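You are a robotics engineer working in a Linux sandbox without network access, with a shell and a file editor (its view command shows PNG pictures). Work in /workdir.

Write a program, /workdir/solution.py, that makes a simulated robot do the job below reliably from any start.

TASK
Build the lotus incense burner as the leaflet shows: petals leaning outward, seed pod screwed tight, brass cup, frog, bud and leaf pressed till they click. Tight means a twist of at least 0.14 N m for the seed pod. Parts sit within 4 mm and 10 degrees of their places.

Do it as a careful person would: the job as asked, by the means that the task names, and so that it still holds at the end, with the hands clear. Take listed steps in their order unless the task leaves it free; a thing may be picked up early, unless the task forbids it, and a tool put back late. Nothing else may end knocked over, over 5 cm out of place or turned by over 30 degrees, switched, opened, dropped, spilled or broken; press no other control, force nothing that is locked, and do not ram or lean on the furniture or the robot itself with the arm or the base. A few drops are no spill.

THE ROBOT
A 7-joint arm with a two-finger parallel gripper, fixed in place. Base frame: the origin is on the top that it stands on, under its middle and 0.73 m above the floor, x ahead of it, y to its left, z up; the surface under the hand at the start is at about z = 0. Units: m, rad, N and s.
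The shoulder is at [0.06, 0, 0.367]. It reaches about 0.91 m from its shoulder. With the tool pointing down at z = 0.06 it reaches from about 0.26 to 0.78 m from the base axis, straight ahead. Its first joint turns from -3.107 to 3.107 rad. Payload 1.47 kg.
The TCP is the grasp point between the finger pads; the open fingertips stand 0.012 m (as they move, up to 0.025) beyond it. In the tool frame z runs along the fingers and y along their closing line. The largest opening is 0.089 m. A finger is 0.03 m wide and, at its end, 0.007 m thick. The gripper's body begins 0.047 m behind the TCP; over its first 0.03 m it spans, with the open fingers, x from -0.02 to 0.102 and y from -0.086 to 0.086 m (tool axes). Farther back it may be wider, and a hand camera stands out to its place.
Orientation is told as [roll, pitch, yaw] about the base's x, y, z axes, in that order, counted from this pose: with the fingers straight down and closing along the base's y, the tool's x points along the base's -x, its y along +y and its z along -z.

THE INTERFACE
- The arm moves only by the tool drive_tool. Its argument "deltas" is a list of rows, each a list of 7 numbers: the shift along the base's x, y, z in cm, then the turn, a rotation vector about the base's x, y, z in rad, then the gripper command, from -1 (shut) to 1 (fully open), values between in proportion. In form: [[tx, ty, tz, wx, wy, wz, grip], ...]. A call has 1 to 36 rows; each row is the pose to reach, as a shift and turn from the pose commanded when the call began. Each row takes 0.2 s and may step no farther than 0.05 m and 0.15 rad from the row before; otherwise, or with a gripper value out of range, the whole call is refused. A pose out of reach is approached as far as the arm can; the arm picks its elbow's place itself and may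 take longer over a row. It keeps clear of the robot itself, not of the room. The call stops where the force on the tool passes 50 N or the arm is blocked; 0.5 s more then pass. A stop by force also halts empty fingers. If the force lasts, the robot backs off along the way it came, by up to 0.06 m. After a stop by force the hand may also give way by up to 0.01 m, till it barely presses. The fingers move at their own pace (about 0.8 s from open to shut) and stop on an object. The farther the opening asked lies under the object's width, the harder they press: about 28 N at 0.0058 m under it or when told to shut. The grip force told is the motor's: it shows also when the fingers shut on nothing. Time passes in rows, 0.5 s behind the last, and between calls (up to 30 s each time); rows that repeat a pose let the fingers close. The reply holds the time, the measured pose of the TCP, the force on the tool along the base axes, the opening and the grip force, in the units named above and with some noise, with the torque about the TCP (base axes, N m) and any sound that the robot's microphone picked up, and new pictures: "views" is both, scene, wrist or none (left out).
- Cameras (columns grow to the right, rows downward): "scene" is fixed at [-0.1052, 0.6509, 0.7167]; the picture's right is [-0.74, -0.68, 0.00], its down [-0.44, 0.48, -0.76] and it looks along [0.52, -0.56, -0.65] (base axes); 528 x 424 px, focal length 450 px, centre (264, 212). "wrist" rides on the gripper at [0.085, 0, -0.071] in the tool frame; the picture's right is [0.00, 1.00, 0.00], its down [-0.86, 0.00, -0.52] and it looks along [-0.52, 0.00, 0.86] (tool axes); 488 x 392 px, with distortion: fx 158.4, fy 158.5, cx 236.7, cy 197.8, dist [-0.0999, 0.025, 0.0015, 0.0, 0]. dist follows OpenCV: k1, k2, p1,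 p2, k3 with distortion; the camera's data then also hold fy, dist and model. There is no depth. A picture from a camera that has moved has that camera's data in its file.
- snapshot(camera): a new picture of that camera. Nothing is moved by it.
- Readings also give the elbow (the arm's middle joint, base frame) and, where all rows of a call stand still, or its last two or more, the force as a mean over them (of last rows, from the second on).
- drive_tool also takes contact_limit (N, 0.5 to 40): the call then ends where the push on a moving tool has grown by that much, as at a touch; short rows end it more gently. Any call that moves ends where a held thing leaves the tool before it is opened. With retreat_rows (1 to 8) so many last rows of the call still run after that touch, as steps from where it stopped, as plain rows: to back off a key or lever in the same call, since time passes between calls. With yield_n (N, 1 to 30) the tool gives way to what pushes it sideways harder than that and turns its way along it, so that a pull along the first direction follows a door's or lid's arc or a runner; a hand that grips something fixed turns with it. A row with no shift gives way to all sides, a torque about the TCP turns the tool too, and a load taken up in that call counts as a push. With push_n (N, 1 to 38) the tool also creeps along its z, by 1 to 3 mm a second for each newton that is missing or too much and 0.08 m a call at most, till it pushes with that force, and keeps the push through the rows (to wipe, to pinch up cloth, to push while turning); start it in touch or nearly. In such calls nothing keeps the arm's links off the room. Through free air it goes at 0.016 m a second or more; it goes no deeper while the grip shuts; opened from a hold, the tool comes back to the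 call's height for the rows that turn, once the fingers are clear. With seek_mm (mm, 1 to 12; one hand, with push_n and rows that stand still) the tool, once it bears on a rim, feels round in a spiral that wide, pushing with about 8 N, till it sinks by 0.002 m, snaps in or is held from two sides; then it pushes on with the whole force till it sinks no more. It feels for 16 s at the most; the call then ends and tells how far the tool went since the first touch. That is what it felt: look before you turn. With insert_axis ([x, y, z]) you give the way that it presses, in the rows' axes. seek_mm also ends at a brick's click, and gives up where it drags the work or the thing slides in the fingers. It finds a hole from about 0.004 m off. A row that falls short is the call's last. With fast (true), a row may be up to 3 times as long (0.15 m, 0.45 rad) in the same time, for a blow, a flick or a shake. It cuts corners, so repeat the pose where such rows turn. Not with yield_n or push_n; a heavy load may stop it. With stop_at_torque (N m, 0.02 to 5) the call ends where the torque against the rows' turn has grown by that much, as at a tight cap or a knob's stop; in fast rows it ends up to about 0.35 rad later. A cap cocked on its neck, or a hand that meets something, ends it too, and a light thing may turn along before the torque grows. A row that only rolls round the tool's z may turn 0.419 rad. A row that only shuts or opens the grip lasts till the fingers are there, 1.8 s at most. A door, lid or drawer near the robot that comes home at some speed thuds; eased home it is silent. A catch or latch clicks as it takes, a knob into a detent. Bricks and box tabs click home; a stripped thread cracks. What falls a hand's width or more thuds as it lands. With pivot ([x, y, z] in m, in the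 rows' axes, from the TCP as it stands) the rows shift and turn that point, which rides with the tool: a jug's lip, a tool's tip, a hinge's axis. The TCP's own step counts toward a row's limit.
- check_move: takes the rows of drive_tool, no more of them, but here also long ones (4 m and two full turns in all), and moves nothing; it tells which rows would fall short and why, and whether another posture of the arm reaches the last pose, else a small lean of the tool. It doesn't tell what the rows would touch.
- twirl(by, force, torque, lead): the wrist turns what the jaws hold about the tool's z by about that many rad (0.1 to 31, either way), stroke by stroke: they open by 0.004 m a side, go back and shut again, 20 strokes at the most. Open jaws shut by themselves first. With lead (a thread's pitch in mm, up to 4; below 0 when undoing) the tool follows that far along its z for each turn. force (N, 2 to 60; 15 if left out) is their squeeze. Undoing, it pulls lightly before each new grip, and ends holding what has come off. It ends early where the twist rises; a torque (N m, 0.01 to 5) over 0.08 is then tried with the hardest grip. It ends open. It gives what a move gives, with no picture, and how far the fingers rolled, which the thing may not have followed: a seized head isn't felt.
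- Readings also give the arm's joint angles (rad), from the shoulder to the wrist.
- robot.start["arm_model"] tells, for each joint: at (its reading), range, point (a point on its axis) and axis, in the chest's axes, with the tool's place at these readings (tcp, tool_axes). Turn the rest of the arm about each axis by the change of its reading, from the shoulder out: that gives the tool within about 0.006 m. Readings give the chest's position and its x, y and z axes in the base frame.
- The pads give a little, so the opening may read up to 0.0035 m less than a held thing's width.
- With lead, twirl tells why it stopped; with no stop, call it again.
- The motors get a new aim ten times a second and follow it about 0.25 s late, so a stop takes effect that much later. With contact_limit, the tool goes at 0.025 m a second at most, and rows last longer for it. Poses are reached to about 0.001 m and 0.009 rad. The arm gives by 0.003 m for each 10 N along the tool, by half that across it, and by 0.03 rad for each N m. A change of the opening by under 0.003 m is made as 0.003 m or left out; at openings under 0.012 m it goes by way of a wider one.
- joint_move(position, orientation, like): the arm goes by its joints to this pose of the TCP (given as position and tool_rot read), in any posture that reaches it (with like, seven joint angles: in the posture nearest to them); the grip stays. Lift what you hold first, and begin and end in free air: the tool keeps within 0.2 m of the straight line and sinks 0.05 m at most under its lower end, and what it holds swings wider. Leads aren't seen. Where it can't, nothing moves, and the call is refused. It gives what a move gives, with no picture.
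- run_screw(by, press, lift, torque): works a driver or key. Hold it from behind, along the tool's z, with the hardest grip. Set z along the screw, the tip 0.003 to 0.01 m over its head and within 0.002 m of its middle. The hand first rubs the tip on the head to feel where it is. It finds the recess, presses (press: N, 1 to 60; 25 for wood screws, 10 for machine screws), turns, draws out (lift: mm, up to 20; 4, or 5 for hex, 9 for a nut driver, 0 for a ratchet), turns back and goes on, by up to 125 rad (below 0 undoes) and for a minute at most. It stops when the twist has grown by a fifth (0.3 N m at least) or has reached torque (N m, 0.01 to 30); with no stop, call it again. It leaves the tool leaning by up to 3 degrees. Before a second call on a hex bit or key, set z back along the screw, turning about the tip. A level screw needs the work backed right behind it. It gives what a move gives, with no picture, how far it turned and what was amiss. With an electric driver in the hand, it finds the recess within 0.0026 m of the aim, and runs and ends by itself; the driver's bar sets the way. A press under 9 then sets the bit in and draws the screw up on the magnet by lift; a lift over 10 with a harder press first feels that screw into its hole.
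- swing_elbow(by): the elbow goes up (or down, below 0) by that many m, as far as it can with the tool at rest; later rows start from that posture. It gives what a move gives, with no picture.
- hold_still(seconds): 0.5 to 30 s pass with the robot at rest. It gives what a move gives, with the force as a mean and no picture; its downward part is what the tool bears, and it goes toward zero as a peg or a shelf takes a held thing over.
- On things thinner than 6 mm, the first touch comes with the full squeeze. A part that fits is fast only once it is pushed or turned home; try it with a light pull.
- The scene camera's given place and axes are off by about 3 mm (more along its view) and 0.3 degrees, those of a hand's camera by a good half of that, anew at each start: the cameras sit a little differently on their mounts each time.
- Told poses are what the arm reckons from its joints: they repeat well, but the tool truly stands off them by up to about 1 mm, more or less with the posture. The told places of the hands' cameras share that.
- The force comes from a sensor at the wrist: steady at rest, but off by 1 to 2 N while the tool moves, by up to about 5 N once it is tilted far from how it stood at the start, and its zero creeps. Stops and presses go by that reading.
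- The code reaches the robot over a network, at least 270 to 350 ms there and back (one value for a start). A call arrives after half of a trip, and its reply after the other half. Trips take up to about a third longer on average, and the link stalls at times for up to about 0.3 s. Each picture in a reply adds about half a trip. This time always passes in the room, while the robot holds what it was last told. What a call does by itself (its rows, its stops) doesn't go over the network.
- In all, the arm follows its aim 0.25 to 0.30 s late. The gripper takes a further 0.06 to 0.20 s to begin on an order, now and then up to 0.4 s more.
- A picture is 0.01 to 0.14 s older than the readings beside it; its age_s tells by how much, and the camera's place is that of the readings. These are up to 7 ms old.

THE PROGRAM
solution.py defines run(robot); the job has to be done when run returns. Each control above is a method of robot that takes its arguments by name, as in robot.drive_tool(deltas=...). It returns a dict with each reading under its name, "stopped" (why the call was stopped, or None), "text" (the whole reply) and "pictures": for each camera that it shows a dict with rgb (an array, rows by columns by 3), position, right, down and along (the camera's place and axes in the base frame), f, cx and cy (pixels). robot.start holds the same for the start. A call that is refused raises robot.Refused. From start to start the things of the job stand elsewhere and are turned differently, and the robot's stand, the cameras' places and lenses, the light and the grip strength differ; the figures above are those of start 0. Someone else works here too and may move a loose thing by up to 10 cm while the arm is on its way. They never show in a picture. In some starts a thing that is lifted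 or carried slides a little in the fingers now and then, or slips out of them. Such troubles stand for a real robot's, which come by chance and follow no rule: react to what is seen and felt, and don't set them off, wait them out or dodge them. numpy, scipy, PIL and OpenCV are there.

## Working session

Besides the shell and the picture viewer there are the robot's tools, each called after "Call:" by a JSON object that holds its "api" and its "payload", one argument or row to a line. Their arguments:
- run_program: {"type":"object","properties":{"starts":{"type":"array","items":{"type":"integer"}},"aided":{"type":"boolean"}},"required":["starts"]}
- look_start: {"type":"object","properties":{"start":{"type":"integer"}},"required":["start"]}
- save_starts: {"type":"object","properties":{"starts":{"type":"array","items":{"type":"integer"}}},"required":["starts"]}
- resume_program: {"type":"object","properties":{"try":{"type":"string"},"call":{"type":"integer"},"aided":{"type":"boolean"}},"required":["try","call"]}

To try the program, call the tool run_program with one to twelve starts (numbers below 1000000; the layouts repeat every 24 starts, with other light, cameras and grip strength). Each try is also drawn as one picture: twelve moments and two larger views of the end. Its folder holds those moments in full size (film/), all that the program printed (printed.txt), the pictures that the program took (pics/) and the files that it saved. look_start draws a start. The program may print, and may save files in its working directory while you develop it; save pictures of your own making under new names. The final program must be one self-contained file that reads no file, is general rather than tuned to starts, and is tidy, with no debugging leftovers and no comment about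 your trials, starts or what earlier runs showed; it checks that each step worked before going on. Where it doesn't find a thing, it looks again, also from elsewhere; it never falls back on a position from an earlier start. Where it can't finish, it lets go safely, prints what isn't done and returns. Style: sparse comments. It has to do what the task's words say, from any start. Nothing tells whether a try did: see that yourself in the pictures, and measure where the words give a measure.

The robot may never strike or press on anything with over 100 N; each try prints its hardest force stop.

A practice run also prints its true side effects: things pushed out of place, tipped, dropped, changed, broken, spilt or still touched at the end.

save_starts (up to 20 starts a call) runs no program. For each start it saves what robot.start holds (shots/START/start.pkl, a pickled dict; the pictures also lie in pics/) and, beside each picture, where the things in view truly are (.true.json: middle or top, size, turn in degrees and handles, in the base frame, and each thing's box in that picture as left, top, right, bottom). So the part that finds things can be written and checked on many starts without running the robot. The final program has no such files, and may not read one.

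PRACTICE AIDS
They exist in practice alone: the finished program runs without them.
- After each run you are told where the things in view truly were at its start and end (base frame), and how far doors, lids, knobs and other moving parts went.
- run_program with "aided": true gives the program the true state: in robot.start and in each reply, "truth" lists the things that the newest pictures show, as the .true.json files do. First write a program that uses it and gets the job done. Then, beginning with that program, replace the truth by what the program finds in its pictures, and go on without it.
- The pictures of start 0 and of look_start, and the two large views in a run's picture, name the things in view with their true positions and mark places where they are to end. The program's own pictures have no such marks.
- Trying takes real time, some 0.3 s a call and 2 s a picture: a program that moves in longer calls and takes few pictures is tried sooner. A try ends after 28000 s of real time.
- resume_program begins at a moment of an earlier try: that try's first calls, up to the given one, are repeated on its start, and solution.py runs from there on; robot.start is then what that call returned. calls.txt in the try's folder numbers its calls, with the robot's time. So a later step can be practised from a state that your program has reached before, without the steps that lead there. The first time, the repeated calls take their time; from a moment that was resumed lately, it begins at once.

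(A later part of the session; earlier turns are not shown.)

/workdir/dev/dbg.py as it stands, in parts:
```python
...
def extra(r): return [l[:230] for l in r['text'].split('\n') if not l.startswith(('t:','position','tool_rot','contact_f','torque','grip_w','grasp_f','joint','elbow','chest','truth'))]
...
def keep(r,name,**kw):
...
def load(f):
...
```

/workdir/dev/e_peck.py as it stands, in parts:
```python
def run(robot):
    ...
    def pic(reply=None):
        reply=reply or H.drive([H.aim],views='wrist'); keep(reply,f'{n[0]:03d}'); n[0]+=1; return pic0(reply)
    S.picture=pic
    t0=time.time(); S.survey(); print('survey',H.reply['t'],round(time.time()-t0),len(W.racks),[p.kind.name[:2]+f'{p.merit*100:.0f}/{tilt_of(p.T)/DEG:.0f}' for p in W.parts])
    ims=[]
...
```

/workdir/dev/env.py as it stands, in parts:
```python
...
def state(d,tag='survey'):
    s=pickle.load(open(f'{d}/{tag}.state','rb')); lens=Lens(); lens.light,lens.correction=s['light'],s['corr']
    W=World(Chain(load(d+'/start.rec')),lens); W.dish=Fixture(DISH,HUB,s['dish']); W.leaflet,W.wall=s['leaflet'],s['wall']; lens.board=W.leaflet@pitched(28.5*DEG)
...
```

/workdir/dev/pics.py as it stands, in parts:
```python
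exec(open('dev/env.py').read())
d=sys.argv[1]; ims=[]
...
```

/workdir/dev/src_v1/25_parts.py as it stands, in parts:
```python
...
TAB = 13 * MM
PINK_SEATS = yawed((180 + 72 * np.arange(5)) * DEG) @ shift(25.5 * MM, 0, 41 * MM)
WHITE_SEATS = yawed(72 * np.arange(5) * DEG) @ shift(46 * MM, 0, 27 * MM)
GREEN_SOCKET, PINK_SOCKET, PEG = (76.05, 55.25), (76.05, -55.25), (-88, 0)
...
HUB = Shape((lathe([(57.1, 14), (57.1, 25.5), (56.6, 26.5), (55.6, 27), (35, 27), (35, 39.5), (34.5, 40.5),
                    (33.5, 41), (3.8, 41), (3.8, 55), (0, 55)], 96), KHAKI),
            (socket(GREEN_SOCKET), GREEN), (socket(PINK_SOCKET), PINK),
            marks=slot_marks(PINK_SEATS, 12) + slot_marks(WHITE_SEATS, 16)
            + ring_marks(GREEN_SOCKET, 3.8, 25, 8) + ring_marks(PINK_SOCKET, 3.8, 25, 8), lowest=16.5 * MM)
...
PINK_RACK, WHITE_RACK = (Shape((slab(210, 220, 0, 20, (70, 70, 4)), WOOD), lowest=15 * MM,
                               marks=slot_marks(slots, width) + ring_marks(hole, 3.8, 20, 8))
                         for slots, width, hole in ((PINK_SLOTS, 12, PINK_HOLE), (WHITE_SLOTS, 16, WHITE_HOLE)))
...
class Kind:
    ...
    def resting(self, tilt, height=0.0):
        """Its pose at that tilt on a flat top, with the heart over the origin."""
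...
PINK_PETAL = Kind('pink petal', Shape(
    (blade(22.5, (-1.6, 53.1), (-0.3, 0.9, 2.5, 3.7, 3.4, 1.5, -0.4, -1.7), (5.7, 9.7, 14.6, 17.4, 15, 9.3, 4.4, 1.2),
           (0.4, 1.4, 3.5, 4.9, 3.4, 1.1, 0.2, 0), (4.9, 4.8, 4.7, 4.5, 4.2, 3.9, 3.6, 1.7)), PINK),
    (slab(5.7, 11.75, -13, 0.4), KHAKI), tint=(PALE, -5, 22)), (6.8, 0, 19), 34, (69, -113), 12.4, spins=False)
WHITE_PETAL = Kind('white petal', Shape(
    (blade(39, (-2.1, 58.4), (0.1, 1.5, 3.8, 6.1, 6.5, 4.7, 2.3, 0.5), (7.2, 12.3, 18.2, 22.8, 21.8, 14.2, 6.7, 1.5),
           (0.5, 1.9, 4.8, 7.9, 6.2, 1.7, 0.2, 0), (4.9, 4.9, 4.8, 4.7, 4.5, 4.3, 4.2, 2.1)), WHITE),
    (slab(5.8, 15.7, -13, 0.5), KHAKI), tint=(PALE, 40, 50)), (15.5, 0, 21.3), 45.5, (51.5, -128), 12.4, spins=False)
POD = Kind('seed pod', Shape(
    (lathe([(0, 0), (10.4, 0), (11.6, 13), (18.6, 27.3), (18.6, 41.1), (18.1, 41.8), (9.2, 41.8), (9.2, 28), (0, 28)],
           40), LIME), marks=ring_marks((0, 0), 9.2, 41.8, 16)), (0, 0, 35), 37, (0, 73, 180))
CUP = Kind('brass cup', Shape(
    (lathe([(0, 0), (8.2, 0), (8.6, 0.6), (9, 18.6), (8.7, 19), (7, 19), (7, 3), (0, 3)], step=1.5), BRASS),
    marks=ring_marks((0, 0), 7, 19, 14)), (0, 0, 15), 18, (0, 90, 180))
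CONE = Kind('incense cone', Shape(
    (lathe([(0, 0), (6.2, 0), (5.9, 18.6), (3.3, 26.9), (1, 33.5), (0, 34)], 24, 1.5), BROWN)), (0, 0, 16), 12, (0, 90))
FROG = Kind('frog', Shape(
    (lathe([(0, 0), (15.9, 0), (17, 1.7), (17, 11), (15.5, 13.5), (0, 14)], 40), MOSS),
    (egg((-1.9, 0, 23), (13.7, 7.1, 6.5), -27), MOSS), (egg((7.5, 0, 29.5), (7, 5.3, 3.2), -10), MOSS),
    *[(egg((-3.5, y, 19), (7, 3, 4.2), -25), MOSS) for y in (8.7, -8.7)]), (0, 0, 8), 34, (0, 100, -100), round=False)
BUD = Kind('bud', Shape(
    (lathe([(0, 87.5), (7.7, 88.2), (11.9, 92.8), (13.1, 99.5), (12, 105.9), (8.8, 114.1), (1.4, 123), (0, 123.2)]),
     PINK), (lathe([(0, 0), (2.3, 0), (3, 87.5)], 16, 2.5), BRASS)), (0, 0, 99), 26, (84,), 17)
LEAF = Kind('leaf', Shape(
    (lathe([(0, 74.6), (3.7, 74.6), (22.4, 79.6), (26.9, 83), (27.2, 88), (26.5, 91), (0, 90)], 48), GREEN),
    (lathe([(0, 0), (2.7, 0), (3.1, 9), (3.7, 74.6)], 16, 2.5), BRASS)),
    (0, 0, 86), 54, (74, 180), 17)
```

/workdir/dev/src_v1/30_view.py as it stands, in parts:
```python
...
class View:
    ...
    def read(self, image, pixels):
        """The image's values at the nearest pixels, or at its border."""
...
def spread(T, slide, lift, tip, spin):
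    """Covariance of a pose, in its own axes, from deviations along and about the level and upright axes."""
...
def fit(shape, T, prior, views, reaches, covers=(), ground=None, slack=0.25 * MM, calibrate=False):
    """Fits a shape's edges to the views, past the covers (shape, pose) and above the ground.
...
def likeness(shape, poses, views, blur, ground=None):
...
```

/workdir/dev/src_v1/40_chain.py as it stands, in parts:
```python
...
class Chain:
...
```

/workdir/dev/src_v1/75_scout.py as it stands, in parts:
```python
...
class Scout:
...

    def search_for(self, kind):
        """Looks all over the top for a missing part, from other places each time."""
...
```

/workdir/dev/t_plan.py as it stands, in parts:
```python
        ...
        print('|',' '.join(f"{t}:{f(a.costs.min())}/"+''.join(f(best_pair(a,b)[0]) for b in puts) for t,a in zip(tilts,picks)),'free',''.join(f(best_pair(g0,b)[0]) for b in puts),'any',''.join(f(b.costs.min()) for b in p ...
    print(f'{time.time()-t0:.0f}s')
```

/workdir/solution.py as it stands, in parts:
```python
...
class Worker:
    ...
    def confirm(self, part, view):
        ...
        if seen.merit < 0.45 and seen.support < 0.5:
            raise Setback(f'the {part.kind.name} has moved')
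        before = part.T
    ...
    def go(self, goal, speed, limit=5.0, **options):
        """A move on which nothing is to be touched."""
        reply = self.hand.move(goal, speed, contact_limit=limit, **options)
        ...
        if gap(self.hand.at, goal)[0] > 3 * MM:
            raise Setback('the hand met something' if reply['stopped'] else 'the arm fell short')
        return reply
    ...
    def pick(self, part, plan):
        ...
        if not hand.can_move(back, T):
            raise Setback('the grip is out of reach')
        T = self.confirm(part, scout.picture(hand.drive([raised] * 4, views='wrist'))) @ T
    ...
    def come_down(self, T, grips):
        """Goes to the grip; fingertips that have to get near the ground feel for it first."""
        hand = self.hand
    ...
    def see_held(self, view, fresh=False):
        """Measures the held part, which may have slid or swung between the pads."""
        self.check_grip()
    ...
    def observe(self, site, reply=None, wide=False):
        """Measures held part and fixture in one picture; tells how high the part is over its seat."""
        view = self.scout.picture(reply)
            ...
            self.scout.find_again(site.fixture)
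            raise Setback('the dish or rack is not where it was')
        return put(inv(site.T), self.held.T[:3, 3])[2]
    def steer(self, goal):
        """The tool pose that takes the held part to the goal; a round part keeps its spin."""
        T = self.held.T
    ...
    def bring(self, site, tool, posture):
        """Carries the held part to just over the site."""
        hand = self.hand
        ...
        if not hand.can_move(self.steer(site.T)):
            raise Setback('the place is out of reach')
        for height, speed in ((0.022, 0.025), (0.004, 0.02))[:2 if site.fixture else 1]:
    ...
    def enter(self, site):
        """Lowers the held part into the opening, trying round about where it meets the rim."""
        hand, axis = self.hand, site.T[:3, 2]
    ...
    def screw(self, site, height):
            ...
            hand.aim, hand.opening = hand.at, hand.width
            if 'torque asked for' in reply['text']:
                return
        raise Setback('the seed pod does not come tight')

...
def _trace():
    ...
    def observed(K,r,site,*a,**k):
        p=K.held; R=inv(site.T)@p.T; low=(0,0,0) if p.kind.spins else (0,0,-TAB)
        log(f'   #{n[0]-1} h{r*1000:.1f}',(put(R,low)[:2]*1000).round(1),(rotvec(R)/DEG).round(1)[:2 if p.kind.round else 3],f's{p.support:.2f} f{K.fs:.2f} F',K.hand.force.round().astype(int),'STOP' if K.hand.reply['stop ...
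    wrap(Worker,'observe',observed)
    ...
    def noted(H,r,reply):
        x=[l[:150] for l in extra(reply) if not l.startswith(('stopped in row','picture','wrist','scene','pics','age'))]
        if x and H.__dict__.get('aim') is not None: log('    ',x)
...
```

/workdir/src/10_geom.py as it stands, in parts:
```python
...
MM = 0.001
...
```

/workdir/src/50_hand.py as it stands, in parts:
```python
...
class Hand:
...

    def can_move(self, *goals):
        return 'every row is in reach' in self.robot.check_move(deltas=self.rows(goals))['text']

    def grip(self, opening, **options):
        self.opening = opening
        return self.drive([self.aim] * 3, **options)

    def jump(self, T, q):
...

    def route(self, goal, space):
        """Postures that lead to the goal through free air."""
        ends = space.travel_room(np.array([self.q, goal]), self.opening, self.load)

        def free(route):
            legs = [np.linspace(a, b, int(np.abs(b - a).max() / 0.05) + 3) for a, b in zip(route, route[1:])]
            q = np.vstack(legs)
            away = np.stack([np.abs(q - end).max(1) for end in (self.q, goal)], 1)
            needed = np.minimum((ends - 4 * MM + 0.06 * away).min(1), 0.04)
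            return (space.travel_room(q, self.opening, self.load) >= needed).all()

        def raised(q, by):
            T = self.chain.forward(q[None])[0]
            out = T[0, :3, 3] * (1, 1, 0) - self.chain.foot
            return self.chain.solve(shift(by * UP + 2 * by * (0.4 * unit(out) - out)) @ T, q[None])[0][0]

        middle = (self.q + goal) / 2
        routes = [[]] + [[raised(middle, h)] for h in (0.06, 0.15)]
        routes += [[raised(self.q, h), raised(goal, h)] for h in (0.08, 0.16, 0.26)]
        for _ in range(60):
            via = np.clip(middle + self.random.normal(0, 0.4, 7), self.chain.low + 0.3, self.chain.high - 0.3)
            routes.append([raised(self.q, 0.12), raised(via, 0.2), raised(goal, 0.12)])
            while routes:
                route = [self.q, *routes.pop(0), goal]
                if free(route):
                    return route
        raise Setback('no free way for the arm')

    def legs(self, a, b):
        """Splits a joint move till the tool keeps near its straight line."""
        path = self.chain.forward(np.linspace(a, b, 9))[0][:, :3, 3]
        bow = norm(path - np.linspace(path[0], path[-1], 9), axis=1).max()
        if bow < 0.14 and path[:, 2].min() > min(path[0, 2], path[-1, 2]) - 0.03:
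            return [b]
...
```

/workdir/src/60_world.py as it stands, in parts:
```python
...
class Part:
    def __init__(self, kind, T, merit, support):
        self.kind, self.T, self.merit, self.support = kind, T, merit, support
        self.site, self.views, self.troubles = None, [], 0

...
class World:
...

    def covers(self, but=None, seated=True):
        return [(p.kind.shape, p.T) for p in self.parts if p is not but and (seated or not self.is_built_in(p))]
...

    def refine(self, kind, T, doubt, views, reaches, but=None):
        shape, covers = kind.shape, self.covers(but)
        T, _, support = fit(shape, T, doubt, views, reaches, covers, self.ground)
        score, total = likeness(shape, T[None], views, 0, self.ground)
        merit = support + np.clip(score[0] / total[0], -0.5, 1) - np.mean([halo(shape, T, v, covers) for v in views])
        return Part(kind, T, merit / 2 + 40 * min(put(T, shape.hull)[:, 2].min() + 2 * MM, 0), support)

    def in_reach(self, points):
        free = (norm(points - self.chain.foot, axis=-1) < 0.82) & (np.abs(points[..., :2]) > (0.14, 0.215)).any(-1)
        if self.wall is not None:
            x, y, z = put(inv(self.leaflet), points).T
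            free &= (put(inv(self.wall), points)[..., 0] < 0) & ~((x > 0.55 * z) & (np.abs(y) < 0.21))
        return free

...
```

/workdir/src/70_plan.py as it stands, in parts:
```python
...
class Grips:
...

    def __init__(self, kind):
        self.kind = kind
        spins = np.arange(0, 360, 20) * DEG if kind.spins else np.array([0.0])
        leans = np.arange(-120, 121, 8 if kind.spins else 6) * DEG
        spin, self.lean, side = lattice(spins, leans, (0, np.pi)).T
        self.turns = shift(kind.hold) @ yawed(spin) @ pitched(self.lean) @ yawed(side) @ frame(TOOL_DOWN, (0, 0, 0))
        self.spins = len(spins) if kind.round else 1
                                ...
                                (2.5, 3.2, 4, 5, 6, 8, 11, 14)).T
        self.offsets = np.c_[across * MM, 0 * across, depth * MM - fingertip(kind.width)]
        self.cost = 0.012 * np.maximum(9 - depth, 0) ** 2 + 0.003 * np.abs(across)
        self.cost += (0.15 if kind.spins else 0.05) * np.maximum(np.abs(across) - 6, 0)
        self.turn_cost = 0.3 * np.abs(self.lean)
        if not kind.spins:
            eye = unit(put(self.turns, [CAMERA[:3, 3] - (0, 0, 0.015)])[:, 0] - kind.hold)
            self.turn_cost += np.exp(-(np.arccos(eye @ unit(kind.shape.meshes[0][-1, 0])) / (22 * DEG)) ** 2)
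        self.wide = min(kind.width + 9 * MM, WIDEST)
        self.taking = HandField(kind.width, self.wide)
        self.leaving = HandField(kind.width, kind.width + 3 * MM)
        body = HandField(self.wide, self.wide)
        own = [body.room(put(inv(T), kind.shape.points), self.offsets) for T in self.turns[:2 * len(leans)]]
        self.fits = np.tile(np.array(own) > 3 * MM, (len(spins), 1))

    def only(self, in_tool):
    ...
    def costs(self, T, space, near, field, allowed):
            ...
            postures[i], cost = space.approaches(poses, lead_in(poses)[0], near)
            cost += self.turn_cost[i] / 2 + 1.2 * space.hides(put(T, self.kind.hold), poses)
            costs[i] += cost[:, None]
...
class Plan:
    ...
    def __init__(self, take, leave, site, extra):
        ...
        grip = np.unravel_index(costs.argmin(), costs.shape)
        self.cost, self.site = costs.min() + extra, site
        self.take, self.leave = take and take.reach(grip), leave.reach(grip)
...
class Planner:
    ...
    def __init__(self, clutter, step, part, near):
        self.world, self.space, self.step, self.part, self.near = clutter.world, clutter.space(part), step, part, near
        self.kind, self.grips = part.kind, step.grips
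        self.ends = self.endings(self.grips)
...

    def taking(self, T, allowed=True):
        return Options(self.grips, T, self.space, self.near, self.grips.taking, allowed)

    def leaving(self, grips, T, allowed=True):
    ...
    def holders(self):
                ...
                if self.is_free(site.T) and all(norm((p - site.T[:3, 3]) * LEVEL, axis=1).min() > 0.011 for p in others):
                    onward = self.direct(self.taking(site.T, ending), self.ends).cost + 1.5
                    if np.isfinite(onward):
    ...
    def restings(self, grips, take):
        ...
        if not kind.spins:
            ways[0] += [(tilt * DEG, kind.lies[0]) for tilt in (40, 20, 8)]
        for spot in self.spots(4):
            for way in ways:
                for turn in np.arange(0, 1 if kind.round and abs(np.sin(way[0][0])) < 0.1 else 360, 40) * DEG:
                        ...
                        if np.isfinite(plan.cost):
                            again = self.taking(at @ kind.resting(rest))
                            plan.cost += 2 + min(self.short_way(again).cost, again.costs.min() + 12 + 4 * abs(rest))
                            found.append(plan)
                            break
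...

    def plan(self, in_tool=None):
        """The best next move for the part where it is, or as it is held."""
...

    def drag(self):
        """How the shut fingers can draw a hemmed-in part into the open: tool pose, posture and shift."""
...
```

```bash
cd /workdir && export OMP_NUM_THREADS=1 OPENBLAS_NUM_THREADS=1 && python - <<'E'
p='/workdir/src/70_plan.py'; s=open(p).read()
def rep(a,b):
    global s
    assert a in s,a
    s=s.replace(a,b)
rep('''    def __init__(self, kind):
        self.kind = kind
''','''    def __init__(self, kind, by_tab=False):
        self.kind = kind
        self.hold, self.width = (-0.65 * TAB * UP, np.ptp(kind.shape.meshes[1][..., 1])) if by_tab else (kind.hold, kind.width)
''')
rep("leans = np.arange(-120, 121, 8 if kind.spins else 6) * DEG","leans = np.arange(-120, 121, 8 if kind.spins else 6) * DEG + np.pi * by_tab")
rep("self.turns = shift(kind.hold) @","self.turns = shift(self.hold) @")
rep("fingertip(kind.width)]","fingertip(self.width)]")
rep('''        self.turn_cost = 0.3 * np.abs(self.lean)
        if not kind.spins:
''','''        self.turn_cost = 0.3 * np.abs(self.lean - np.pi * by_tab)
        if not kind.spins and not by_tab:
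''')
rep('''        self.wide = min(kind.width + 9 * MM, WIDEST)
        self.taking = HandField(kind.width, self.wide)
        self.leaving = HandField(kind.width, kind.width + 3 * MM)
        body = HandField(self.wide, self.wide)
        own = [body.room(put(inv(T), kind.shape.points), self.offsets) for T in self.turns[:2 * len(leans)]]
        self.fits = np.tile(np.array(own) > 3 * MM, (len(spins), 1))
''','''        self.wide = min(self.width + 9 * MM, WIDEST)
        self.taking, self.leaving = HandField(self.width, self.wide), HandField(self.width, self.width + 3 * MM)
        points = kind.shape.points
        field, points = (self.taking, points[points[:, 2] > 2 * MM]) if by_tab else (HandField(self.wide, self.wide), points)
        own = [field.room(put(inv(T), points), self.offsets) for T in self.turns[:2 * len(leans)]]
        self.fits = np.tile(np.array(own) > 3 * MM, (len(spins), 1))
''')
rep("space.hides(put(T, self.kind.hold), poses)","space.hides(put(T, self.hold), poses)")
rep("self.cost, self.site = costs.min() + extra, site","self.cost, self.site, self.grips = costs.min() + extra, site, leave.grips")
rep('''    def taking(self, T, allowed=True):
        return Options(self.grips, T, self.space, self.near, self.grips.taking, allowed)
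''','''    def taking(self, grips, T, allowed=True):
        return Options(grips, T, self.space, self.near, grips.taking, allowed)
''')
rep("self.kind, self.grips = part.kind, step.grips","self.kind, self.grips = part.kind, step.grips[0]")
rep("self.taking(site.T, ending)","self.taking(self.grips, site.T, ending)")
rep('''            ways[0] += [(tilt * DEG, kind.lies[0]) for tilt in (40, 20, 8)]''','''            ways[0] += [(tilt * DEG, kind.lies[0]) for tilt in (40, 95, 20, 110, 8, 120, 130)]''')
rep('''                            again = self.taking(at @ kind.resting(rest))
                            plan.cost += 2 + min(self.short_way(again).cost, again.costs.min() + 12 + 4 * abs(rest))
''','''                            again = [self.taking(other, at @ kind.resting(rest)) for other in self.step.grips]
                            longer = min(options.costs.min() for options in again) + 12 + 4 * abs(rest)
                            plan.cost += 2 + min(self.short_way(again[0]).cost, longer)
''')
rep('''        for spot in self.spots(4):
            for way''','''        for spot in self.spots(4) if take is None or take.open.any() else []:
            for way''')
a=s.index("    def plan(self, in_tool=None):"); b=s.index("    def drag(self):")
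s=s[:a]+'''    def plan(self):
        """The best next move for the part from where it is."""
        take = self.taking(self.grips, self.part.T)
        best = self.direct(take, self.ends)
        if best.cost > 2 and take.open.any():
            best = self.short_way(take)
        for grips in self.step.grips:
            if best.cost > 7:
                best = cheapest([best, *self.restings(grips, self.taking(grips, self.part.T))])
        return best if np.isfinite(best.cost) else None

    def replan(self, grips, in_tool):
        """The best next move for the part as it is held."""
        grips = grips.only(in_tool)
        best = self.direct(None, self.endings(grips))
        if best.cost > 1:
            best = cheapest([best] + [Plan(None, self.leaving(grips, site.T), site, onward)
                                      for site, _, onward in self.holders()])
        if best.cost > 7:
            best = cheapest([best, *self.restings(grips, None)])
        return best if np.isfinite(best.cost) else None

'''+s[b:]
open(p,'w').write(s)

p='/workdir/src/50_hand.py'; s=open(p).read()
a=s.index("    def route(self"); b=s.index("    def legs(self")
s=s[:a]+'''    def route(self, goal, space):
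        """Postures that lead to the goal through free air."""
        ends = space.travel_room(np.array([self.q, goal]), self.opening, self.load)

        def is_free(route, room):
            q = np.vstack([np.linspace(a, b, int(np.abs(b - a).max() / 0.05) + 3) for a, b in zip(route, route[1:])])
            away = np.stack([np.abs(q - end).max(1) for end in (self.q, goal)], 1)
            needed = np.minimum((ends - 4 * MM + 0.06 * away).min(1), room)
            return (space.travel_room(q, self.opening, self.load) >= needed).all()

        def raised(q, by, inward=2):
            T = self.chain.forward(q[None])[0]
            out = T[0, :3, 3] * LEVEL - self.chain.foot
            return self.chain.solve(shift(by * UP + inward * by * (0.4 * unit(out) - out)) @ T, q[None])[0][0]

        def ways(detours):
            middle, low, high = (self.q + goal) / 2, self.chain.low + 0.3, self.chain.high - 0.3
            yield []
            for h in (0.06, 0.15):
                yield [raised(middle, h)]
            for inward, h in lattice((0, 2), (0.08, 0.16, 0.26)):
                yield [raised(self.q, h, inward), raised(goal, h, inward)]
            for _ in range(detours):
                via = np.clip(middle + self.random.normal(0, 0.4, 7), low, high)
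                yield [raised(self.q, 0.12, 0), raised(via, 0.2), raised(goal, 0.12, 0)]

        for room, detours in ((0.04, 0), (0.025, 30), (0.014, 60)):
            for way in ways(detours):
                if is_free([self.q, *way, goal], room):
                    return [self.q, *way, goal]
        raise Setback('no free way for the arm')

'''+s[b:]
open(p,'w').write(s)

p='/workdir/src/75_scout.py'; s=open(p).read()
a=s.index("    def search_for(self")
s=s[:a]+'''    def search_for(self, kind, near=None):
        """Looks for a missing part: about the place where it was lost, then all over, from other places each time."""
        world = self.world
        for attempt in range(-2 if near is not None else 0, 3):
            space = self.clutter.space()
            if attempt < 0:
                views = self.look_round(near * LEVEL + 0.05 * UP, space, attempt + 2)
                views += self.look_down(near * LEVEL, 0.34, space)
                found = views and world.discover(kind, views, 1, near, 0.25)
            else:
                spots = lattice((-0.2, 0.14), (-0.5, -0.28, 0, 0.28, 0.5)) + world.random.uniform(-0.07, 0.07, (10, 2))
                views = self.sweep(spots, world.random.uniform(0.3, 0.38), space)
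                found = views and world.discover(kind, views, 1)
            if found:
                self.clutter.carve(views)
                return
        raise Setback(f'the {kind.name} is nowhere to be seen')

    def find_again(self, fixture):
        world = self.world
        views = self.look_round(fixture.T[:3, 3] + 0.08 * UP, self.clutter.space())
        if fixture is world.dish:
            T = world.find_dish(views, fixture.T[:3, 3], 0.2)
        else:
            T = next((rack.T for rack in world.find_racks(views) if rack.shape is fixture.shape), None)
        if T is not None:
            world.move_fixture(fixture, T)

    def see_fixture(self, fixture, views, wide=False):
        doubt = spread(fixture.T, (4 if wide else 1) * MM, 1 * MM, 0.002, 0.03 if wide else 0.006)
        T, _, support = fit(fixture.edges, fixture.T, doubt, views, (5, 3, 2, 1.5) if wide else (2, 1.5),
                            self.world.covers(), slack=(0.02 if len(views) == 1 else 0.25) * MM)
        if support > 0.35:
            self.world.move_fixture(fixture, T)
        return support > 0.35

    def update(self, part, views):
        """Finds a loose part anew in the views; if it isn't about where it was, the world forgets it."""
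        world = self.world
        seen = world.refine(part.kind, part.T, spread(part.T, 3 * MM, 1 * MM, 0.05, 0.15), views, (3, 3, 2, 1.5), part)
        if seen.merit < 0.8:
            seen = world.search(part.kind, part.heart, views, 3 * MM, part.T, part)
        if seen.merit < 0.5:
            world.parts.remove(part)
            world.discover(part.kind, views, 1, part.heart, 0.16)
            return False
        part.T, part.merit, part.site = seen.T, seen.merit, None
        return True

    def inspect(self, part):
        """Looks closely at a part and its neighbours; returns the views."""
        world, place = self.world, part.heart
        views = self.look_round(place, self.clutter.space(), 0.5 * (part.troubles - 1))
        if not views:
            raise Setback(f'no view of the {part.kind.name}')
        if not self.update(part, views):
            raise Setback(f'the {part.kind.name} is not where it was')
        for other in world.loose():
            if other is not part and norm(other.heart - place) < 0.1 and len(nearest_views(views, other.heart, 2)) > 1:
                self.update(other, views)
        self.clutter.carve(views)
        return views

    def is_seated(self, part, views):
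        """Whether the views show the part at its site."""
        self.see_fixture(part.site.fixture, views, True)
        T = part.site.T
        seen = self.world.refine(part.kind, T, spread(T, 1.5 * MM, 2 * MM, 0.07, 0.07), views, (4, 3, 2, 1.5), part)
        off = norm(put(seen.T, part.kind.hold) - put(T, part.kind.hold))
        return seen.support > 0.45 and off < 3 * MM and tilt_of(inv(T) @ seen.T) < 8 * DEG


'''
open(p,'w').write(s)
p='/workdir/src/60_world.py'; s=open(p).read()
rep('''    def covers(self''','''    def loose(self, kind=None):
        return [part for part in self.parts if kind in (None, part.kind) and not self.is_built_in(part)]

    def covers(self''')
rep("self.site, self.views, self.troubles = None, [], 0","self.site, self.troubles = None, 0")
rep('''    def refine(self, kind, T, doubt, views, reaches, but=None):
        shape, covers = kind.shape, self.covers(but)
        T, _, support = fit(shape, T, doubt, views, reaches, covers, self.ground)
        score, total = likeness(shape, T[None], views, 0, self.ground)
''','''    def refine(self, kind, T, doubt, views, reaches, but=None):
        def ground(points):
            height = self.ground(points)
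            for other in self.parts:
                if self.is_built_in(other) and (other.kind, kind) in ((POD, CUP), (CUP, CONE)):
                    top = other.T[2, 3] + other.kind.shape.hull[:, 2].max()
                    height[norm((points - other.T[:3, 3]) * LEVEL, axis=-1) < 0.012] = top
            return height

        shape, covers = kind.shape, self.covers(but)
        T, _, support = fit(shape, T, doubt, views, reaches, covers, ground)
        score, total = likeness(shape, T[None], views, 0, ground)
''')
open(p,'w').write(s)
E
cat > src/80_skills.py <<'E'
# ---------------------------------------------------------------- handling

class Held:
    """A part in the fingers, with its pose as the camera and as the tool have it."""

    def __init__(self, part, grips):
        self.part, self.grips = part, grips
        self.in_camera = self.in_tool = self.support = None


class Worker:
    def __init__(self, robot):
        self.robot, self.hand = robot, Hand(robot)
        self.scout = Scout(self.hand)
        self.world, self.held = self.scout.world, None

    def confirm(self, part, hold, views):
        """Checks in the last of the views that the part is still there; tells how far its hold has shifted."""
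        before, doubt = part.T, spread(part.T, 1.5 * MM, 1 * MM, 0.04, 0.06)
        seen = self.world.refine(part.kind, before, doubt, views[-1:], (4, 3, 2), part)
        if seen.merit < 0.45 and seen.support < 0.5:
            raise Setback(f'the {part.kind.name} has moved')
        part.T = self.world.refine(part.kind, before, doubt, views, (3, 2, 1.5), part).T
        return shift(put(part.T, hold) - put(before, hold))

    def go(self, goal, speed, limit=5.0, **options):
        """A move on which nothing is to be touched."""
        reply = self.hand.move(goal, speed, contact_limit=limit, **options)
        self.check_grip()
        if gap(self.hand.at, goal)[0] > 3 * MM:
            raise Setback('the hand met something' if reply['stopped'] else 'the arm fell short')
        return reply

    def has_slipped(self):
        return self.held and self.hand.width < max(self.held.grips.width - 9 * MM, 4 * MM)

    def check_grip(self):
        if self.has_slipped():
            raise Setback(f'the {self.held.part.kind.name} slipped out')

    def approach(self, part, hold, views, T, posture, opening):
        """Takes the hand to just before T, watching the part on the way; returns T as the part then lies."""
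        hand, scout = self.hand, self.scout
        raised, back = lead_in(T)
        hand.travel(raised, posture, scout.clutter.space())
        if not hand.can_move(back, T):
            raise Setback('the grip is out of reach')
        hand.grip(opening)
        views.append(scout.picture())
        T = self.confirm(part, hold, views) @ T
        views.append(scout.picture(self.go(lead_in(T)[1], 0.025, views='wrist')))
        return self.confirm(part, hold, views) @ T

    def pick(self, part, plan, views):
        hand, scout, grips = self.hand, self.scout, plan.grips
        self.come_down(self.approach(part, grips.hold, views, *plan.take, grips.wide), grips)
        views.append(scout.picture())
        self.confirm(part, grips.hold, views)
        held = Held(part, grips)
        held.in_camera, held.in_tool = inv(views[-1].T) @ part.T, inv(hand.at) @ part.T
        hand.grip(max(grips.width - 12 * MM, 0))
        if abs(hand.width - grips.width + 0.7 * MM) > 3 * MM:
            self.let_go(grips.wide - hand.width)
            raise Setback(f'the fingers did not close on the {part.kind.name}')
        self.held, hand.load = held, put(held.in_tool, thinned(part.kind.shape.hull, 12 * MM))
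        self.go(shift(0.022 * (part.T[:3, 2] if tilt_of(part.T) < 0.15 else UP)) @ hand.aim, 0.025, 15)
        self.see_held(scout.picture(hand.move(shift(0.04 * UP) @ hand.aim, 0.05, views='wrist')))

    def come_down(self, T, grips):
        """Goes to the grip; fingertips that have to get near the ground feel for it first."""
        hand = self.hand
        corners = put(T, grips.taking.corners)
        floor = (corners[:, 2] - self.world.ground(corners)).min()
        self.go(shift(max(3.5 * MM - floor, 0) * UP) @ T, 0.02, 3)
        if floor < 2.5 * MM:
            stopped = hand.move(shift(-(floor + 4 * MM) * UP) @ T, 0.004, contact_limit=2)['stopped']
            growth = (fingertip(grips.width) - fingertip(hand.width)) * -T[2, 2]
            hand.move(shift((max(floor, 0.2 * MM) + growth) * UP) @ hand.at if stopped else T)

    def drag(self, part, views, T, posture, pull):
        """Draws a lying part along the top under the shut fingertips."""
        hand = self.hand
        T = self.approach(part, part.kind.heart, views, T, posture, 0)
        self.go(shift(6 * MM * UP) @ T, 0.02, 3)
        if hand.move(shift(-0.012 * UP) @ T, 0.005, contact_limit=3)['stopped']:
            hand.drive(hand.line(shift(pull) @ hand.aim, 0.02), push_n=4, contact_limit=8)
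            part.T, hand.aim = shift((hand.at - T)[:3, 3] * LEVEL) @ part.T, hand.at
        hand.move(lead_in(hand.aim)[0], 0.05)

    def see_held(self, view):
        """Measures the held part, which may have slid or swung between the pads."""
        self.check_grip()
        held, part, hand = self.held, self.held.part, self.hand

        def measure(T, sizes, reaches):
            axes = np.kron(np.eye(2), T[:3, :3].T @ hand.at[:3, :3])
            axes[:3] += np.cross(held.grips.hold, np.eye(3)).T @ axes[3:]
            return self.world.refine(part.kind, T, axes @ np.diag(np.square(sizes)) @ axes.T, [view], reaches, part)

        T, fresh = view.T @ held.in_camera, held.support is None
        loose = np.array([1 * MM, 1.5 * MM, 1 * MM, 0.05, 0.06, 0.05])
        seen = measure(T, loose, (5, 3, 2, 1.5)) if fresh else measure(T, loose * (0.5, 0.2, 0.5, 0.2, 0.5, 0.2), (3, 2, 1.5))
        if seen.support < (0.6 if fresh else 0.85 * held.support):
            hold, axes = put(T, held.grips.hold), hand.at[:3, :3]
            slides = lattice((0, -5 * MM, 5 * MM), [0], (0, -4 * MM, 4 * MM, 8 * MM)) @ axes.T
            tries = [measure(shift(slide) @ about(hold, swing * axes[:, 1]) @ T, 2 * loose, (6, 4, 3, 2))
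                     for slide in slides for swing in (0, -0.3, 0.3)]
            best = max(tries, key=lambda other: other.support - 10 * norm(put(other.T, held.grips.hold) - hold))
            if best.support > max(seen.support + 0.12, 0.5):
                seen, fresh = best, True
        part.T, held.in_tool = seen.T, inv(hand.at) @ seen.T
        hand.load = put(held.in_tool, thinned(part.kind.shape.hull, 12 * MM))
        if fresh or gap(seen.T, T)[1] > 2.5 * DEG:
            held.in_camera, held.support = inv(view.T) @ seen.T, seen.support

    def observe(self, site, reply=None, wide=False):
        """Measures held part and fixture in one picture; tells how high the part is over its seat."""
        view = self.scout.picture(reply)
        self.see_held(view)
        if site.fixture and not self.scout.see_fixture(site.fixture, [view], wide) and wide:
            self.scout.find_again(site.fixture)
            raise Setback('the dish or rack is not where it was')
        return put(inv(site.T), self.held.part.T[:3, 3])[2]

    def steer(self, goal):
        """The tool pose that takes the held part to the goal; a round part keeps its spin."""
        part = self.held.part
        if part.kind.round:
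            goal = goal @ yawed(rotvec(inv(goal) @ part.T)[2])
        return goal @ inv(part.T) @ self.hand.aim

    def bring(self, site, tool, posture):
        """Carries the held part to just over the site."""
        hand, held = self.hand, self.held
        planned = put(inv(tool) @ site.T, [(0, 0, 0), held.grips.hold])
        hand.travel(shift(0.08 * UP) @ tool, posture, self.scout.clutter.space(held.part))
        self.observe(site, wide=True)
        if not hand.can_move(self.steer(site.T)):
            raise Setback('the place is out of reach')
        for height, speed in ((0.022, 0.025), (0.004, 0.02))[:2 if site.fixture else 1]:
            off = norm(put(held.in_tool, [(0, 0, 0), held.grips.hold]) - planned, axis=1)
            if site.fixture and (off > (9 * MM + 0.1 * norm(held.grips.hold), 5 * MM)).any():
                raise Setback(f'the {held.part.kind.name} slid in the fingers')
            self.observe(site, self.go(self.steer(shift((site.depth + height) * UP) @ site.T), speed, views='wrist'))

    def push(self, site, far, force):
        """Pushes the held part toward its seat, up to that force; tells how high it is then."""
        goal = shift(-(far + 0.45 * MM * force) * site.T[:3, 2]) @ self.hand.aim
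        return self.observe(site, self.hand.move(goal, 0.005, contact_limit=force, views='wrist'))

    def insert(self, site, is_home, forces):
        """Lowers the held part into the opening, trying round about where it meets the rim."""
        hand, axis = self.hand, site.T[:3, 2]
        across = unit(hand.at[:3, 1] * LEVEL)
        for attempt in range(14):
            x, y, _ = polar(2.4 * (attempt - 2), np.sqrt(max(attempt - 1, 0)) * MM)
            aside = 0.75 * x * np.cross(UP, across) + 0.5 * y * across
            hand.move(self.steer(shift(aside + (site.depth + 2.5 * MM) * axis) @ site.T), 0.02)
            height = self.push(site, site.depth + 3 * MM, 3)
            for force in forces:
                while not is_home(height) and height < site.depth - (0.9 if force < 10 else 2) * MM:
                    before, height = height, self.push(site, max(height, 0) + 1 * MM, force)
                    if height > before - 0.7 * MM:
                        break
            if is_home(height):
                return
            lift = shift(max(site.depth + 3 * MM - height, 2 * MM) * axis)
            self.observe(site, hand.move(lift @ hand.aim, 0.02, contact_limit=12, views='wrist'))
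        raise Setback(f'the {self.held.part.kind.name} does not go in')

    def sink(self, site):
        self.insert(site, lambda height: height < 1.3 * MM, (4, 6, 9))

    def press(self, site):
        clicks = self.hand.clicks
        self.insert(site, lambda _: self.hand.clicks > clicks, (6, 9, 18, 27, 34, 40))

    def screw(self, site):
        """Sets the pod on the stud, centres the fingers on it and turns it tight."""
        hand, grips = self.hand, self.held.grips
        self.insert(site, lambda height: height < 6 * MM, (4, 6))
        hold = put(self.held.part.T, grips.hold)[2]
        hand.grip(grips.wide)
        upright = yawed(heading(hand.at[:3, 1]) - np.pi / 2) @ frame(TOOL_DOWN, (0, 0, 0))
        hand.move(shift(site.T[:3, 3] * LEVEL + (hold + 0.012) * UP) @ upright, 0.01)
        for _ in range(5):
            reply = hand.call(self.robot.twirl, by=9, force=20, torque=TWIST, lead=2)
            hand.aim, hand.opening = hand.at, hand.width
            if 'torque asked for' in reply['text']:
                return
        raise Setback('the seed pod does not come tight')

    def let_go(self, spare):
        """Opens the fingers and draws back; returns the view from there."""
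        hand = self.hand
        self.held, hand.load = None, np.zeros((0, 3))
        hand.grip(min(max(hand.opening, hand.width + spare), WIDEST))
        hand.move(hand.aim @ shift(0, 0, -0.03), 0.025)
        return self.scout.picture(hand.move(shift(0.04 * UP) @ hand.aim @ shift(0, 0, -0.02), views='wrist'))

    def lay_down(self, goal):
        hand, held = self.hand, self.held
        hand.move(shift(6 * MM * UP) @ goal, 0.02, contact_limit=3)
        hand.move(shift(-4 * MM * UP) @ goal, 0.005, contact_limit=2.5)
        held.part.T = hand.at @ held.in_tool
        return self.let_go(8 * MM)


E
cat > src/90_run.py <<'E'
# ---------------------------------------------------------------- the job

TWIST = 0.19
# Kind, seats in the dish, depth of the fit, greatest lean of the hand in degrees, and what makes it fast.
STEPS = ((POD, [shift(0, 0, 41 * MM)], 14 * MM, 0, Worker.screw),
         (CUP, [shift(0, 0, 76.5 * MM)], 6.3 * MM, 25, Worker.press),
         (PINK_PETAL, PINK_SEATS, TAB, 70, Worker.sink),
         (WHITE_PETAL, WHITE_SEATS, TAB, 70, Worker.sink),
         (FROG, [shift(np.multiply((*PEG, 10.5), MM)) @ yawed(np.pi)], 9.5 * MM, 33, Worker.press),
         (BUD, [shift(np.multiply((*PINK_SOCKET, 12), MM))], 13 * MM, 33, Worker.press),
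         (LEAF, [shift(np.multiply((*GREEN_SOCKET, 12), MM))], 13 * MM, 33, Worker.press),
         (CONE, [shift(0, 0, 80 * MM)], 15.5 * MM, 33, Worker.sink))


class Step:
    """One step of the leaflet; sites are the seats that are still empty."""

    def __init__(self, dish, kind, seats, depth, lean, finish):
        self.kind, self.lean, self.finish = kind, lean * DEG, finish
        self.sites = [Site(dish, seat, depth) for seat in seats]
        self.grips = [Grips(kind)] + ([] if kind.spins else [Grips(kind, by_tab=True)])


class Job(Worker):
    def take(self, step):
        """Picks up the handiest part for the step, or frees it for that; returns the plan for it."""
        world, scout = self.world, self.scout
        if not world.loose(step.kind):
            scout.search_for(step.kind)
        part = min(world.loose(step.kind), key=lambda p: (p.troubles, p.merit < 0.6, tilt_of(p.T) > 0.2, -p.merit))
        part.troubles += 1
        views = scout.inspect(part)
        planner = Planner(scout.clutter, step, part, self.hand.q)
        plan = planner.plan()
        if plan is None or plan.cost > 9:
            if any(other.troubles < part.troubles for other in world.loose(step.kind)):
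                return None
            drag = (plan is None or plan.cost > 20) and tilt_of(part.T) > 0.2 and planner.drag()
            if drag:
                self.tool = drag[0]
                return self.drag(part, views, *drag)
        if plan is None:
            raise Setback(f'no grip on the {part.kind.name}')
        self.tool = plan.take[0]
        self.pick(part, plan, views)
        return plan

    def advance(self, step):
        """Takes one part one move on toward the dish."""
        world, scout, self.tool = self.world, self.scout, None
        if self.held:
            self.see_held(scout.picture())
            plan = Planner(scout.clutter, step, self.held.part, self.hand.q).replan(self.held.grips, self.held.in_tool)
            if plan is None:
                return self.put_aside(step)
        else:
            plan = self.take(step)
            if plan is None:
                return
        part, site, self.tool = self.held.part, plan.site, plan.leave[0]
        self.bring(site, *plan.leave)
        if site.fixture is None:
            self.lay_down(self.steer(site.T))
            return self.find_fallen(part)
        final = site.fixture is world.dish
        (step.finish if final else Worker.sink)(self, site)
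        part.site, part.T, part.troubles = site, site.T, part.troubles - 1
        view = self.let_go((4.5 if final else 8) * MM)
        if final:
            if step.finish is Worker.sink and not scout.is_seated(part, [view]):
                if not scout.is_seated(part, scout.look_round(part.heart + 0.03 * UP, scout.clutter.space())):
                    part.site = None
                    raise Setback(f'the {part.kind.name} does not sit right')
            step.sites.remove(site)

    def find_fallen(self, part):
        self.world.parts.remove(part)
        self.scout.search_for(part.kind, part.heart)

    def put_aside(self, step):
        """Sets the held part down on a free spot, whichever way up it is."""
        hand, held, scout = self.hand, self.held, self.scout
        space = scout.clutter.space(held.part)
        spots = Planner(scout.clutter, step, held.part, hand.q).spots(3)
        T = (shift(spots)[..., None, :, :] @ yawed(np.arange(0, 360, 30) * DEG)).reshape(-1, 4, 4) @ frame(TOOL_DOWN, (0, 0, 0))
        T = shift((max(hand.load[:, 2].max(), fingertip(hand.width)) + 0.08) * UP) @ T
        q, cost = space.postures(T, hand.q)
        hand.travel(T[cost.argmin()], q[cost.argmin()], space)
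        self.lay_down(shift(-0.08 * UP) @ hand.aim)
        self.find_fallen(held.part)

    def recover(self):
        """Gets the hand clear, and looks for a part that has slipped out."""
        hand, held = self.hand, self.held
        hand.aim = hand.at
        if self.has_slipped():
            held.part.T, self.held, hand.load = hand.at @ held.in_tool, None, np.zeros((0, 3))
            hand.move(shift(0.05 * UP) @ hand.aim @ shift(0, 0, -0.02), 0.04)
            return self.find_fallen(held.part)
        self.world.snags += [] if self.tool is None else [self.tool]
        if hand.at[2, 3] < 0.2:
            hand.move(hand.aim @ shift(0, 0, 0 if held else -0.03), 0.03)
            hand.move(shift(0.06 * UP) @ hand.aim, 0.03)

    def build(self):
        self.scout.survey()
        for row in STEPS:
            step = Step(self.world.dish, *row)
            for _ in range(10 + 6 * len(step.sites)):
                try:
                    self.advance(step)
                except Setback as setback:
                    print(f'{step.kind.name}: {setback}')
                    self.recover()
                if not step.sites:
                    break
            else:
                raise Setback(f'the {step.kind.name} and the steps after it')


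def run(robot):
    try:
        Job(robot).build()
    except Setback as setback:
        print(f'Not done: {setback}.')
E
python - <<'E'
p='/workdir/src/50_hand.py'; s=open(p).read()
a='''    def grip(self, opening, **options):
        self.opening = opening
        return self.drive([self.aim] * 3, **options)
'''
assert a in s
s=s.replace(a,'''    def grip(self, opening):
        self.opening = opening
        self.drive([self.aim] * 4)
''')
open(p,'w').write(s)
E
cat > dev/trace.py <<'E'
def _trace():
    import traceback,resource
    n=[0]; LOG=open('log.txt','w'); OBS={}
    def log(*a): print(*a,file=LOG,flush=True)
    globals()['log']=log
    def wrap(cls,name,after=None,before=None,say=False):
        f=getattr(cls,name)
        def g(self,*a,**k):
            if before: before(self,*a,**k)
            try: r=f(self,*a,**k)
            except Setback as e:
                if say: log(f'! #{n[0]-1} c{calls[0]}',name,e)
                raise
            if after: after(self,r,*a,**k)
            return r
        setattr(cls,name,g)
    pic0=Scout.picture; calls=[0]
    def pic(self,reply=None):
        reply=reply or self.hand.drive([self.hand.aim],views='wrist'); v=pic0(self,reply); v.n=n[0]; W=self.world
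        keep(reply,f'{n[0]:03d}',light=self.lens.light,corr=self.lens.correction); n[0]+=1; return v
    Scout.picture=pic
    def state(S,tag):
        W=S.world; pickle.dump(dict(light=S.lens.light,corr=S.lens.correction,dish=W.dish.T,racks=[(r.shape is PINK_RACK,r.T) for r in W.racks],leaflet=W.leaflet,wall=W.wall,q=S.hand.q,snags=W.snags,
            parts=[(p.kind.name,p.T,W.is_built_in(p) and p.site.seat) for p in W.parts],clutter=S.clutter.points.astype('f2')),open(f'{tag}.state','wb'))
    def I(v,k=1000): return ','.join(f'{x*k:.0f}' for x in v)
    def F(v,k=1000): return ','.join(f'{x*k:.1f}' for x in v)
    def desc(T): return f'{I(T[:3,3])} t{tilt_of(T)/DEG:.0f} y{heading(T[:3,0])/DEG:.0f}'
    wrap(Scout,'survey',lambda S,r:(keep(S.hand.robot.start,'start'),state(S,'survey'),log('survey',S.hand.reply['t'],len(S.world.racks),' '.join(p.kind.name[:2]+f'{p.merit*100:.0f}/{tilt_of(p.T)/DEG:.0f}' for p in S.world.parts))))
    wrap(Scout,'inspect',lambda S,r,p:(state(S,f'{n[0]:03d}'),log(f'#{n[0]} c{calls[0]} t{S.hand.reply["t"]:.0f} {p.kind.name} {desc(p.T)} m{p.merit:.2f} v{len(r)}')))
    wrap(Scout,'update',lambda S,r,p,v:r or log(f'! #{n[0]-1} forgot {p.kind.name} {desc(p.T)}'))
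    wrap(Scout,'search_for',lambda S,r,k,near=None:log(f'  found #{n[0]-1}',desc(S.world.parts[-1].T),f'm{S.world.parts[-1].merit:.2f}'),say=True)
    def planned(P,r,*a):
        if r is None: log('! no plan',f'{time.process_time()-P.t0:.0f}s'); return
        L=inv(r.site.T)@r.leave[0]
        log(f'  {"re"*bool(a)}plan {r.cost:.1f}','dish' if r.site.fixture is P.world.dish else 'rack' if r.site.fixture else 'spot',desc(r.site.T),'lean',r.take and f'{180-tilt_of(r.take[0])/DEG:.0f}',f'{180-tilt_of(r.leave[0])/DEG:.0f} pad',I(put(inv(L),r.grips.hold)),'tab'*int(r.grips.hold[2]<0),'out' if L[0,0]>0 else 'in',f'{time.process_time()-P.t0:.0f}s')
    for nm in('plan','replan'): wrap(Planner,nm,planned,lambda P,*a:setattr(P,'t0',time.process_time()))
    wrap(Planner,'drag',lambda P,r:log('! drag',r and I(r[2])))
    wrap(Worker,'confirm',lambda K,r,p,h,v:log(f'  confirm #{v[-1].n}',F(r[:3,3])) if norm(r[:3,3])>.001 else 0)
    wrap(Worker,'pick',lambda K,r,p,pl,v:log(f'  held #{n[0]-1} w{K.hand.width*1000:.1f} s{K.held.support:.2f}',F(put(K.held.in_tool,pl.grips.hold)),I(rotvec(K.held.in_tool@inv(K.was)),1/DEG)),lambda K,p,pl,v:setattr(K,'was',inv(pl.take[0])@p.T))
    def observed(K,r,site,*a,**k):
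        p=K.held.part; R=inv(site.T)@p.T; low=(0,0,0) if p.kind.spins else (0,0,-TAB)
        OBS[n[0]-1]=(p.kind.name,p.T,site.T); pickle.dump(OBS,open('obs.pkl','wb'))
        log(f'   #{n[0]-1} h{r*1000:.1f}',F(put(R,low)[:2]),'r',F(rotvec(R)[:2 if p.kind.round else 3],1/DEG),f's{K.ss*100:.0f} f{K.fs*100:.0f} F',I(K.hand.force,1),f'L{K.lim}' if K.hand.reply['stopped'] else '')
    wrap(Worker,'observe',observed); wrap(Worker,'push',before=lambda K,s,f,force:setattr(Worker,'lim',force))
    fit0=fit; last=[0]
    def fit1(shape,*a,**k):
        r=fit0(shape,*a,**k); last[0]=r
        if shape in(HUB,PINK_RACK,WHITE_RACK): Worker.fs=r[2]
        else: Worker.ss=r[2]
        return r
    globals()['fit']=fit1; Worker.fs=Worker.ss=Worker.lim=0
    def seated(S,r,p,v):
        R=inv(p.site.T)@last[0][0]; log(f'{" " if r else "!"} seated #{n[0]-1} {r} s{last[0][2]:.2f}',F(put(R,p.kind.hold)-p.kind.hold),'r',F(rotvec(R),1/DEG))
    wrap(Scout,'is_seated',seated)
    def noted(H,r,reply):
        calls[0]+=1
        x=[l[:130] for l in extra(reply) if l and not l.startswith(('stopped in row','mean force','picture','wrist','scene','pics','age','strokes'))]
        if x and H.__dict__.get('aim') is not None: log('    ',*x)
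    wrap(Hand,'note',noted); wrap(Hand,'can_move',lambda *a:calls.__setitem__(0,calls[0]+1))
    for nm in('advance','recover'): wrap(Job,nm,say=True)
    b0=Job.build
    def build(J):
        try: b0(J); log('DONE')
        except Setback: raise
        except Exception: log('! '+traceback.format_exc()); print(traceback.format_exc()[-300:])
        finally: log('end',J.hand.reply['t'],f'cpu {time.process_time():.0f} mem {resource.getrusage(0).ru_maxrss//1024}'); J.scout.clutter and state(J.scout,'end')
    Job.build=build
    globals()['print']=lambda *a,**k:__import__('builtins').print(*a,**k) if k or not ': ' in str(a[0]) or 'Not' in str(a[0]) or 'Error' in str(a[0]) else None
_trace()
E
cat > /tmp/a.py <<'E'
exec(open('dev/env.py').read())
d='runs/017_start31'; W,K=state(d,'160'); st=Step(W.dish,*STEPS[2])
for p in W.parts:
    if p.kind is PINK_PETAL:
        t0=time.time(); P=Planner(K,st,p,W.q); pl=P.plan(); print(p.T[:3,3]*1000,round(tilt_of(p.T)/DEG),pl and (round(pl.cost,1),pl.site.T[:3,3]*1000,round(tilt_of(pl.site.T)/DEG),180-tilt_of(pl.take[0])/DEG,180-tilt_of(pl.leave[0])/DEG),f'{time.time()-t0:.0f}s')
        if pl:
            t0=time.time(); pl=P.replan(pl.grips,inv(pl.take[0])@p.T); print('   re',pl and (round(pl.cost,1),pl.site.T[:3,3]*1000,round(tilt_of(pl.site.T)/DEG)),f'{time.time()-t0:.0f}s')
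W,K=state('runs/017_start30','031'); st=Step(W.dish,*STEPS[0]); p=W.loose(POD)[0]
for i in range(3):
    t0=time.time(); P=Planner(K,st,p,W.q); pl=P.plan(); print(round(tilt_of(p.T)/DEG),pl and (round(pl.cost,1),pl.site.T[:3,3]*1000,round(tilt_of(pl.site.T)/DEG),180-tilt_of(pl.take[0])/DEG,180-tilt_of(pl.leave[0])/DEG),f'{time.time()-t0:.0f}s')
    r=P.replan(pl.grips,inv(pl.take[0])@p.T); print('   re',r and (round(r.cost,1),round(tilt_of(r.site.T)/DEG)))
    p.T=pl.site.T
E
python /tmp/a.py
```

```text
[ 509.99 -213.79    6.32] 69 (np.float64(4.4), array([272.85, -35.82,  19.52]), 0, np.float64(8.850005679529886), np.float64(60.17702569351694)) 5s
   re (np.float64(3.6), array([272.85, -35.82,  19.52]), 0) 0s
[ 331.   -205.19    7.29] 70 None 2s
[ 375.41 -275.63    6.99] 69 (np.float64(5.0), array([272.85, -35.82,  19.52]), 0, np.float64(9.267223015605481), np.float64(60.17702569351694)) 5s
   re (np.float64(3.6), array([272.85, -35.82,  19.52]), 0) 0s
[ 252.75 -219.09    3.09] 114 (np.float64(11.5), array([349.04, -22.24,  68.21]), 130, np.float64(60.19590314663152), np.float64(56.00000000000003)) 13s
   re (np.float64(9.0), array([349.04, -22.24,  68.21]), 130) 2s
180 None 0sTraceback (most recent call last):
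  File "/tmp/a.py", line 11, in <module>
    r=P.replan(pl.grips,inv(pl.take[0])@p.T); print('   re',r and (round(r.cost,1),round(tilt_of(r.site.T)/DEG)))
               ^^^^^^^^
AttributeError: 'NoneType' object has no attribute 'grips'
```

```bash
cd /workdir && export OMP_NUM_THREADS=1 OPENBLAS_NUM_THREADS=1 && python - <<'E'
p='/workdir/src/70_plan.py'; s=open(p).read()
a="leans = np.arange(-120, 121, 8 if kind.spins else 6) * DEG + np.pi * by_tab"
assert a in s
s=s.replace(a,"leans = (np.arange(0, 181, 7.5) if kind.spins else np.arange(-120, 121, 6) + 180 * by_tab) * DEG")
open(p,'w').write(s)
E
cat > /tmp/a.py <<'E'
exec(open('dev/env.py').read())
W,K=state('runs/017_start30','031')
for k,kind,tilts in((0,POD,[180]),(1,CUP,[180,90]),(4,FROG,[100,-100,180]),(5,BUD,[84]),(6,LEAF,[74,90,180]),(7,CONE,[90]),(3,WHITE_PETAL,[-128])):
  st=Step(W.dish,*STEPS[k]); p=W.loose(kind)[0]; T0=p.T
  for tilt in tilts:
    p.T=shift(.2,-.45,0)@yawed(1.)@kind.resting(tilt*DEG); print(kind.name,end=' ')
    for i in range(4):
        t0=time.time(); P=Planner(K,st,p,W.q); pl=P.plan()
        print(round(tilt_of(p.T)/DEG),pl and f'({pl.cost:.1f} {180-tilt_of(pl.take[0])/DEG:.0f}/{180-tilt_of(pl.leave[0])/DEG:.0f} {time.time()-t0:.0f}s)',end=' ')
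        if pl is None or pl.site.fixture is W.dish: break
        p.T=pl.site.T
        if not kind.spins and not pl.site.fixture: p.T=shift(put(p.T,kind.heart)*LEVEL+W.ground(p.T[None,:3,3])[0]*UP)@yawed(heading(p.T[:3,1])-np.pi/2)@kind.resting(kind.lies[0])
    print()
  p.T=T0
  if k<2: p.site=st.sites[0]; p.T=p.site.T
E
python /tmp/a.py
```

```text
seed pod 180 None 
brass cup 180 (29.8 8/8 2s) 180 (29.6 8/8 3s) 180 (29.6 8/8 3s) 180 (29.6 8/8 3s) 
brass cup 90 (8.6 0/0 5s) 90 (3.5 75/15 1s) 
frog 100 (22.7 20/20 10s) 100 (6.4 33/67 5s) 0 (0.7 23/23 1s) 
frog 100 (22.9 22/22 11s) 100 (7.7 33/67 5s) 0 (0.5 8/7 1s) 
frog 180 (23.8 38/45 17s) 100 (6.0 33/67 5s) 0 (0.5 8/7 1s) 
bud 84 (4.2 31/52 2s) 0 (0.0 0/0 1s) 
leaf 74 (3.2 44/30 1s) 
leaf 90 (4.9 38/53 1s) 0 (0.1 0/0 1s) 
leaf 180 None 
incense cone 90 (19.3 15/75 8s) 0 (14.7 8/8 9s) 0 (14.6 8/8 9s) 0 (14.6 8/8 9s) 
white petal 128 None 
```

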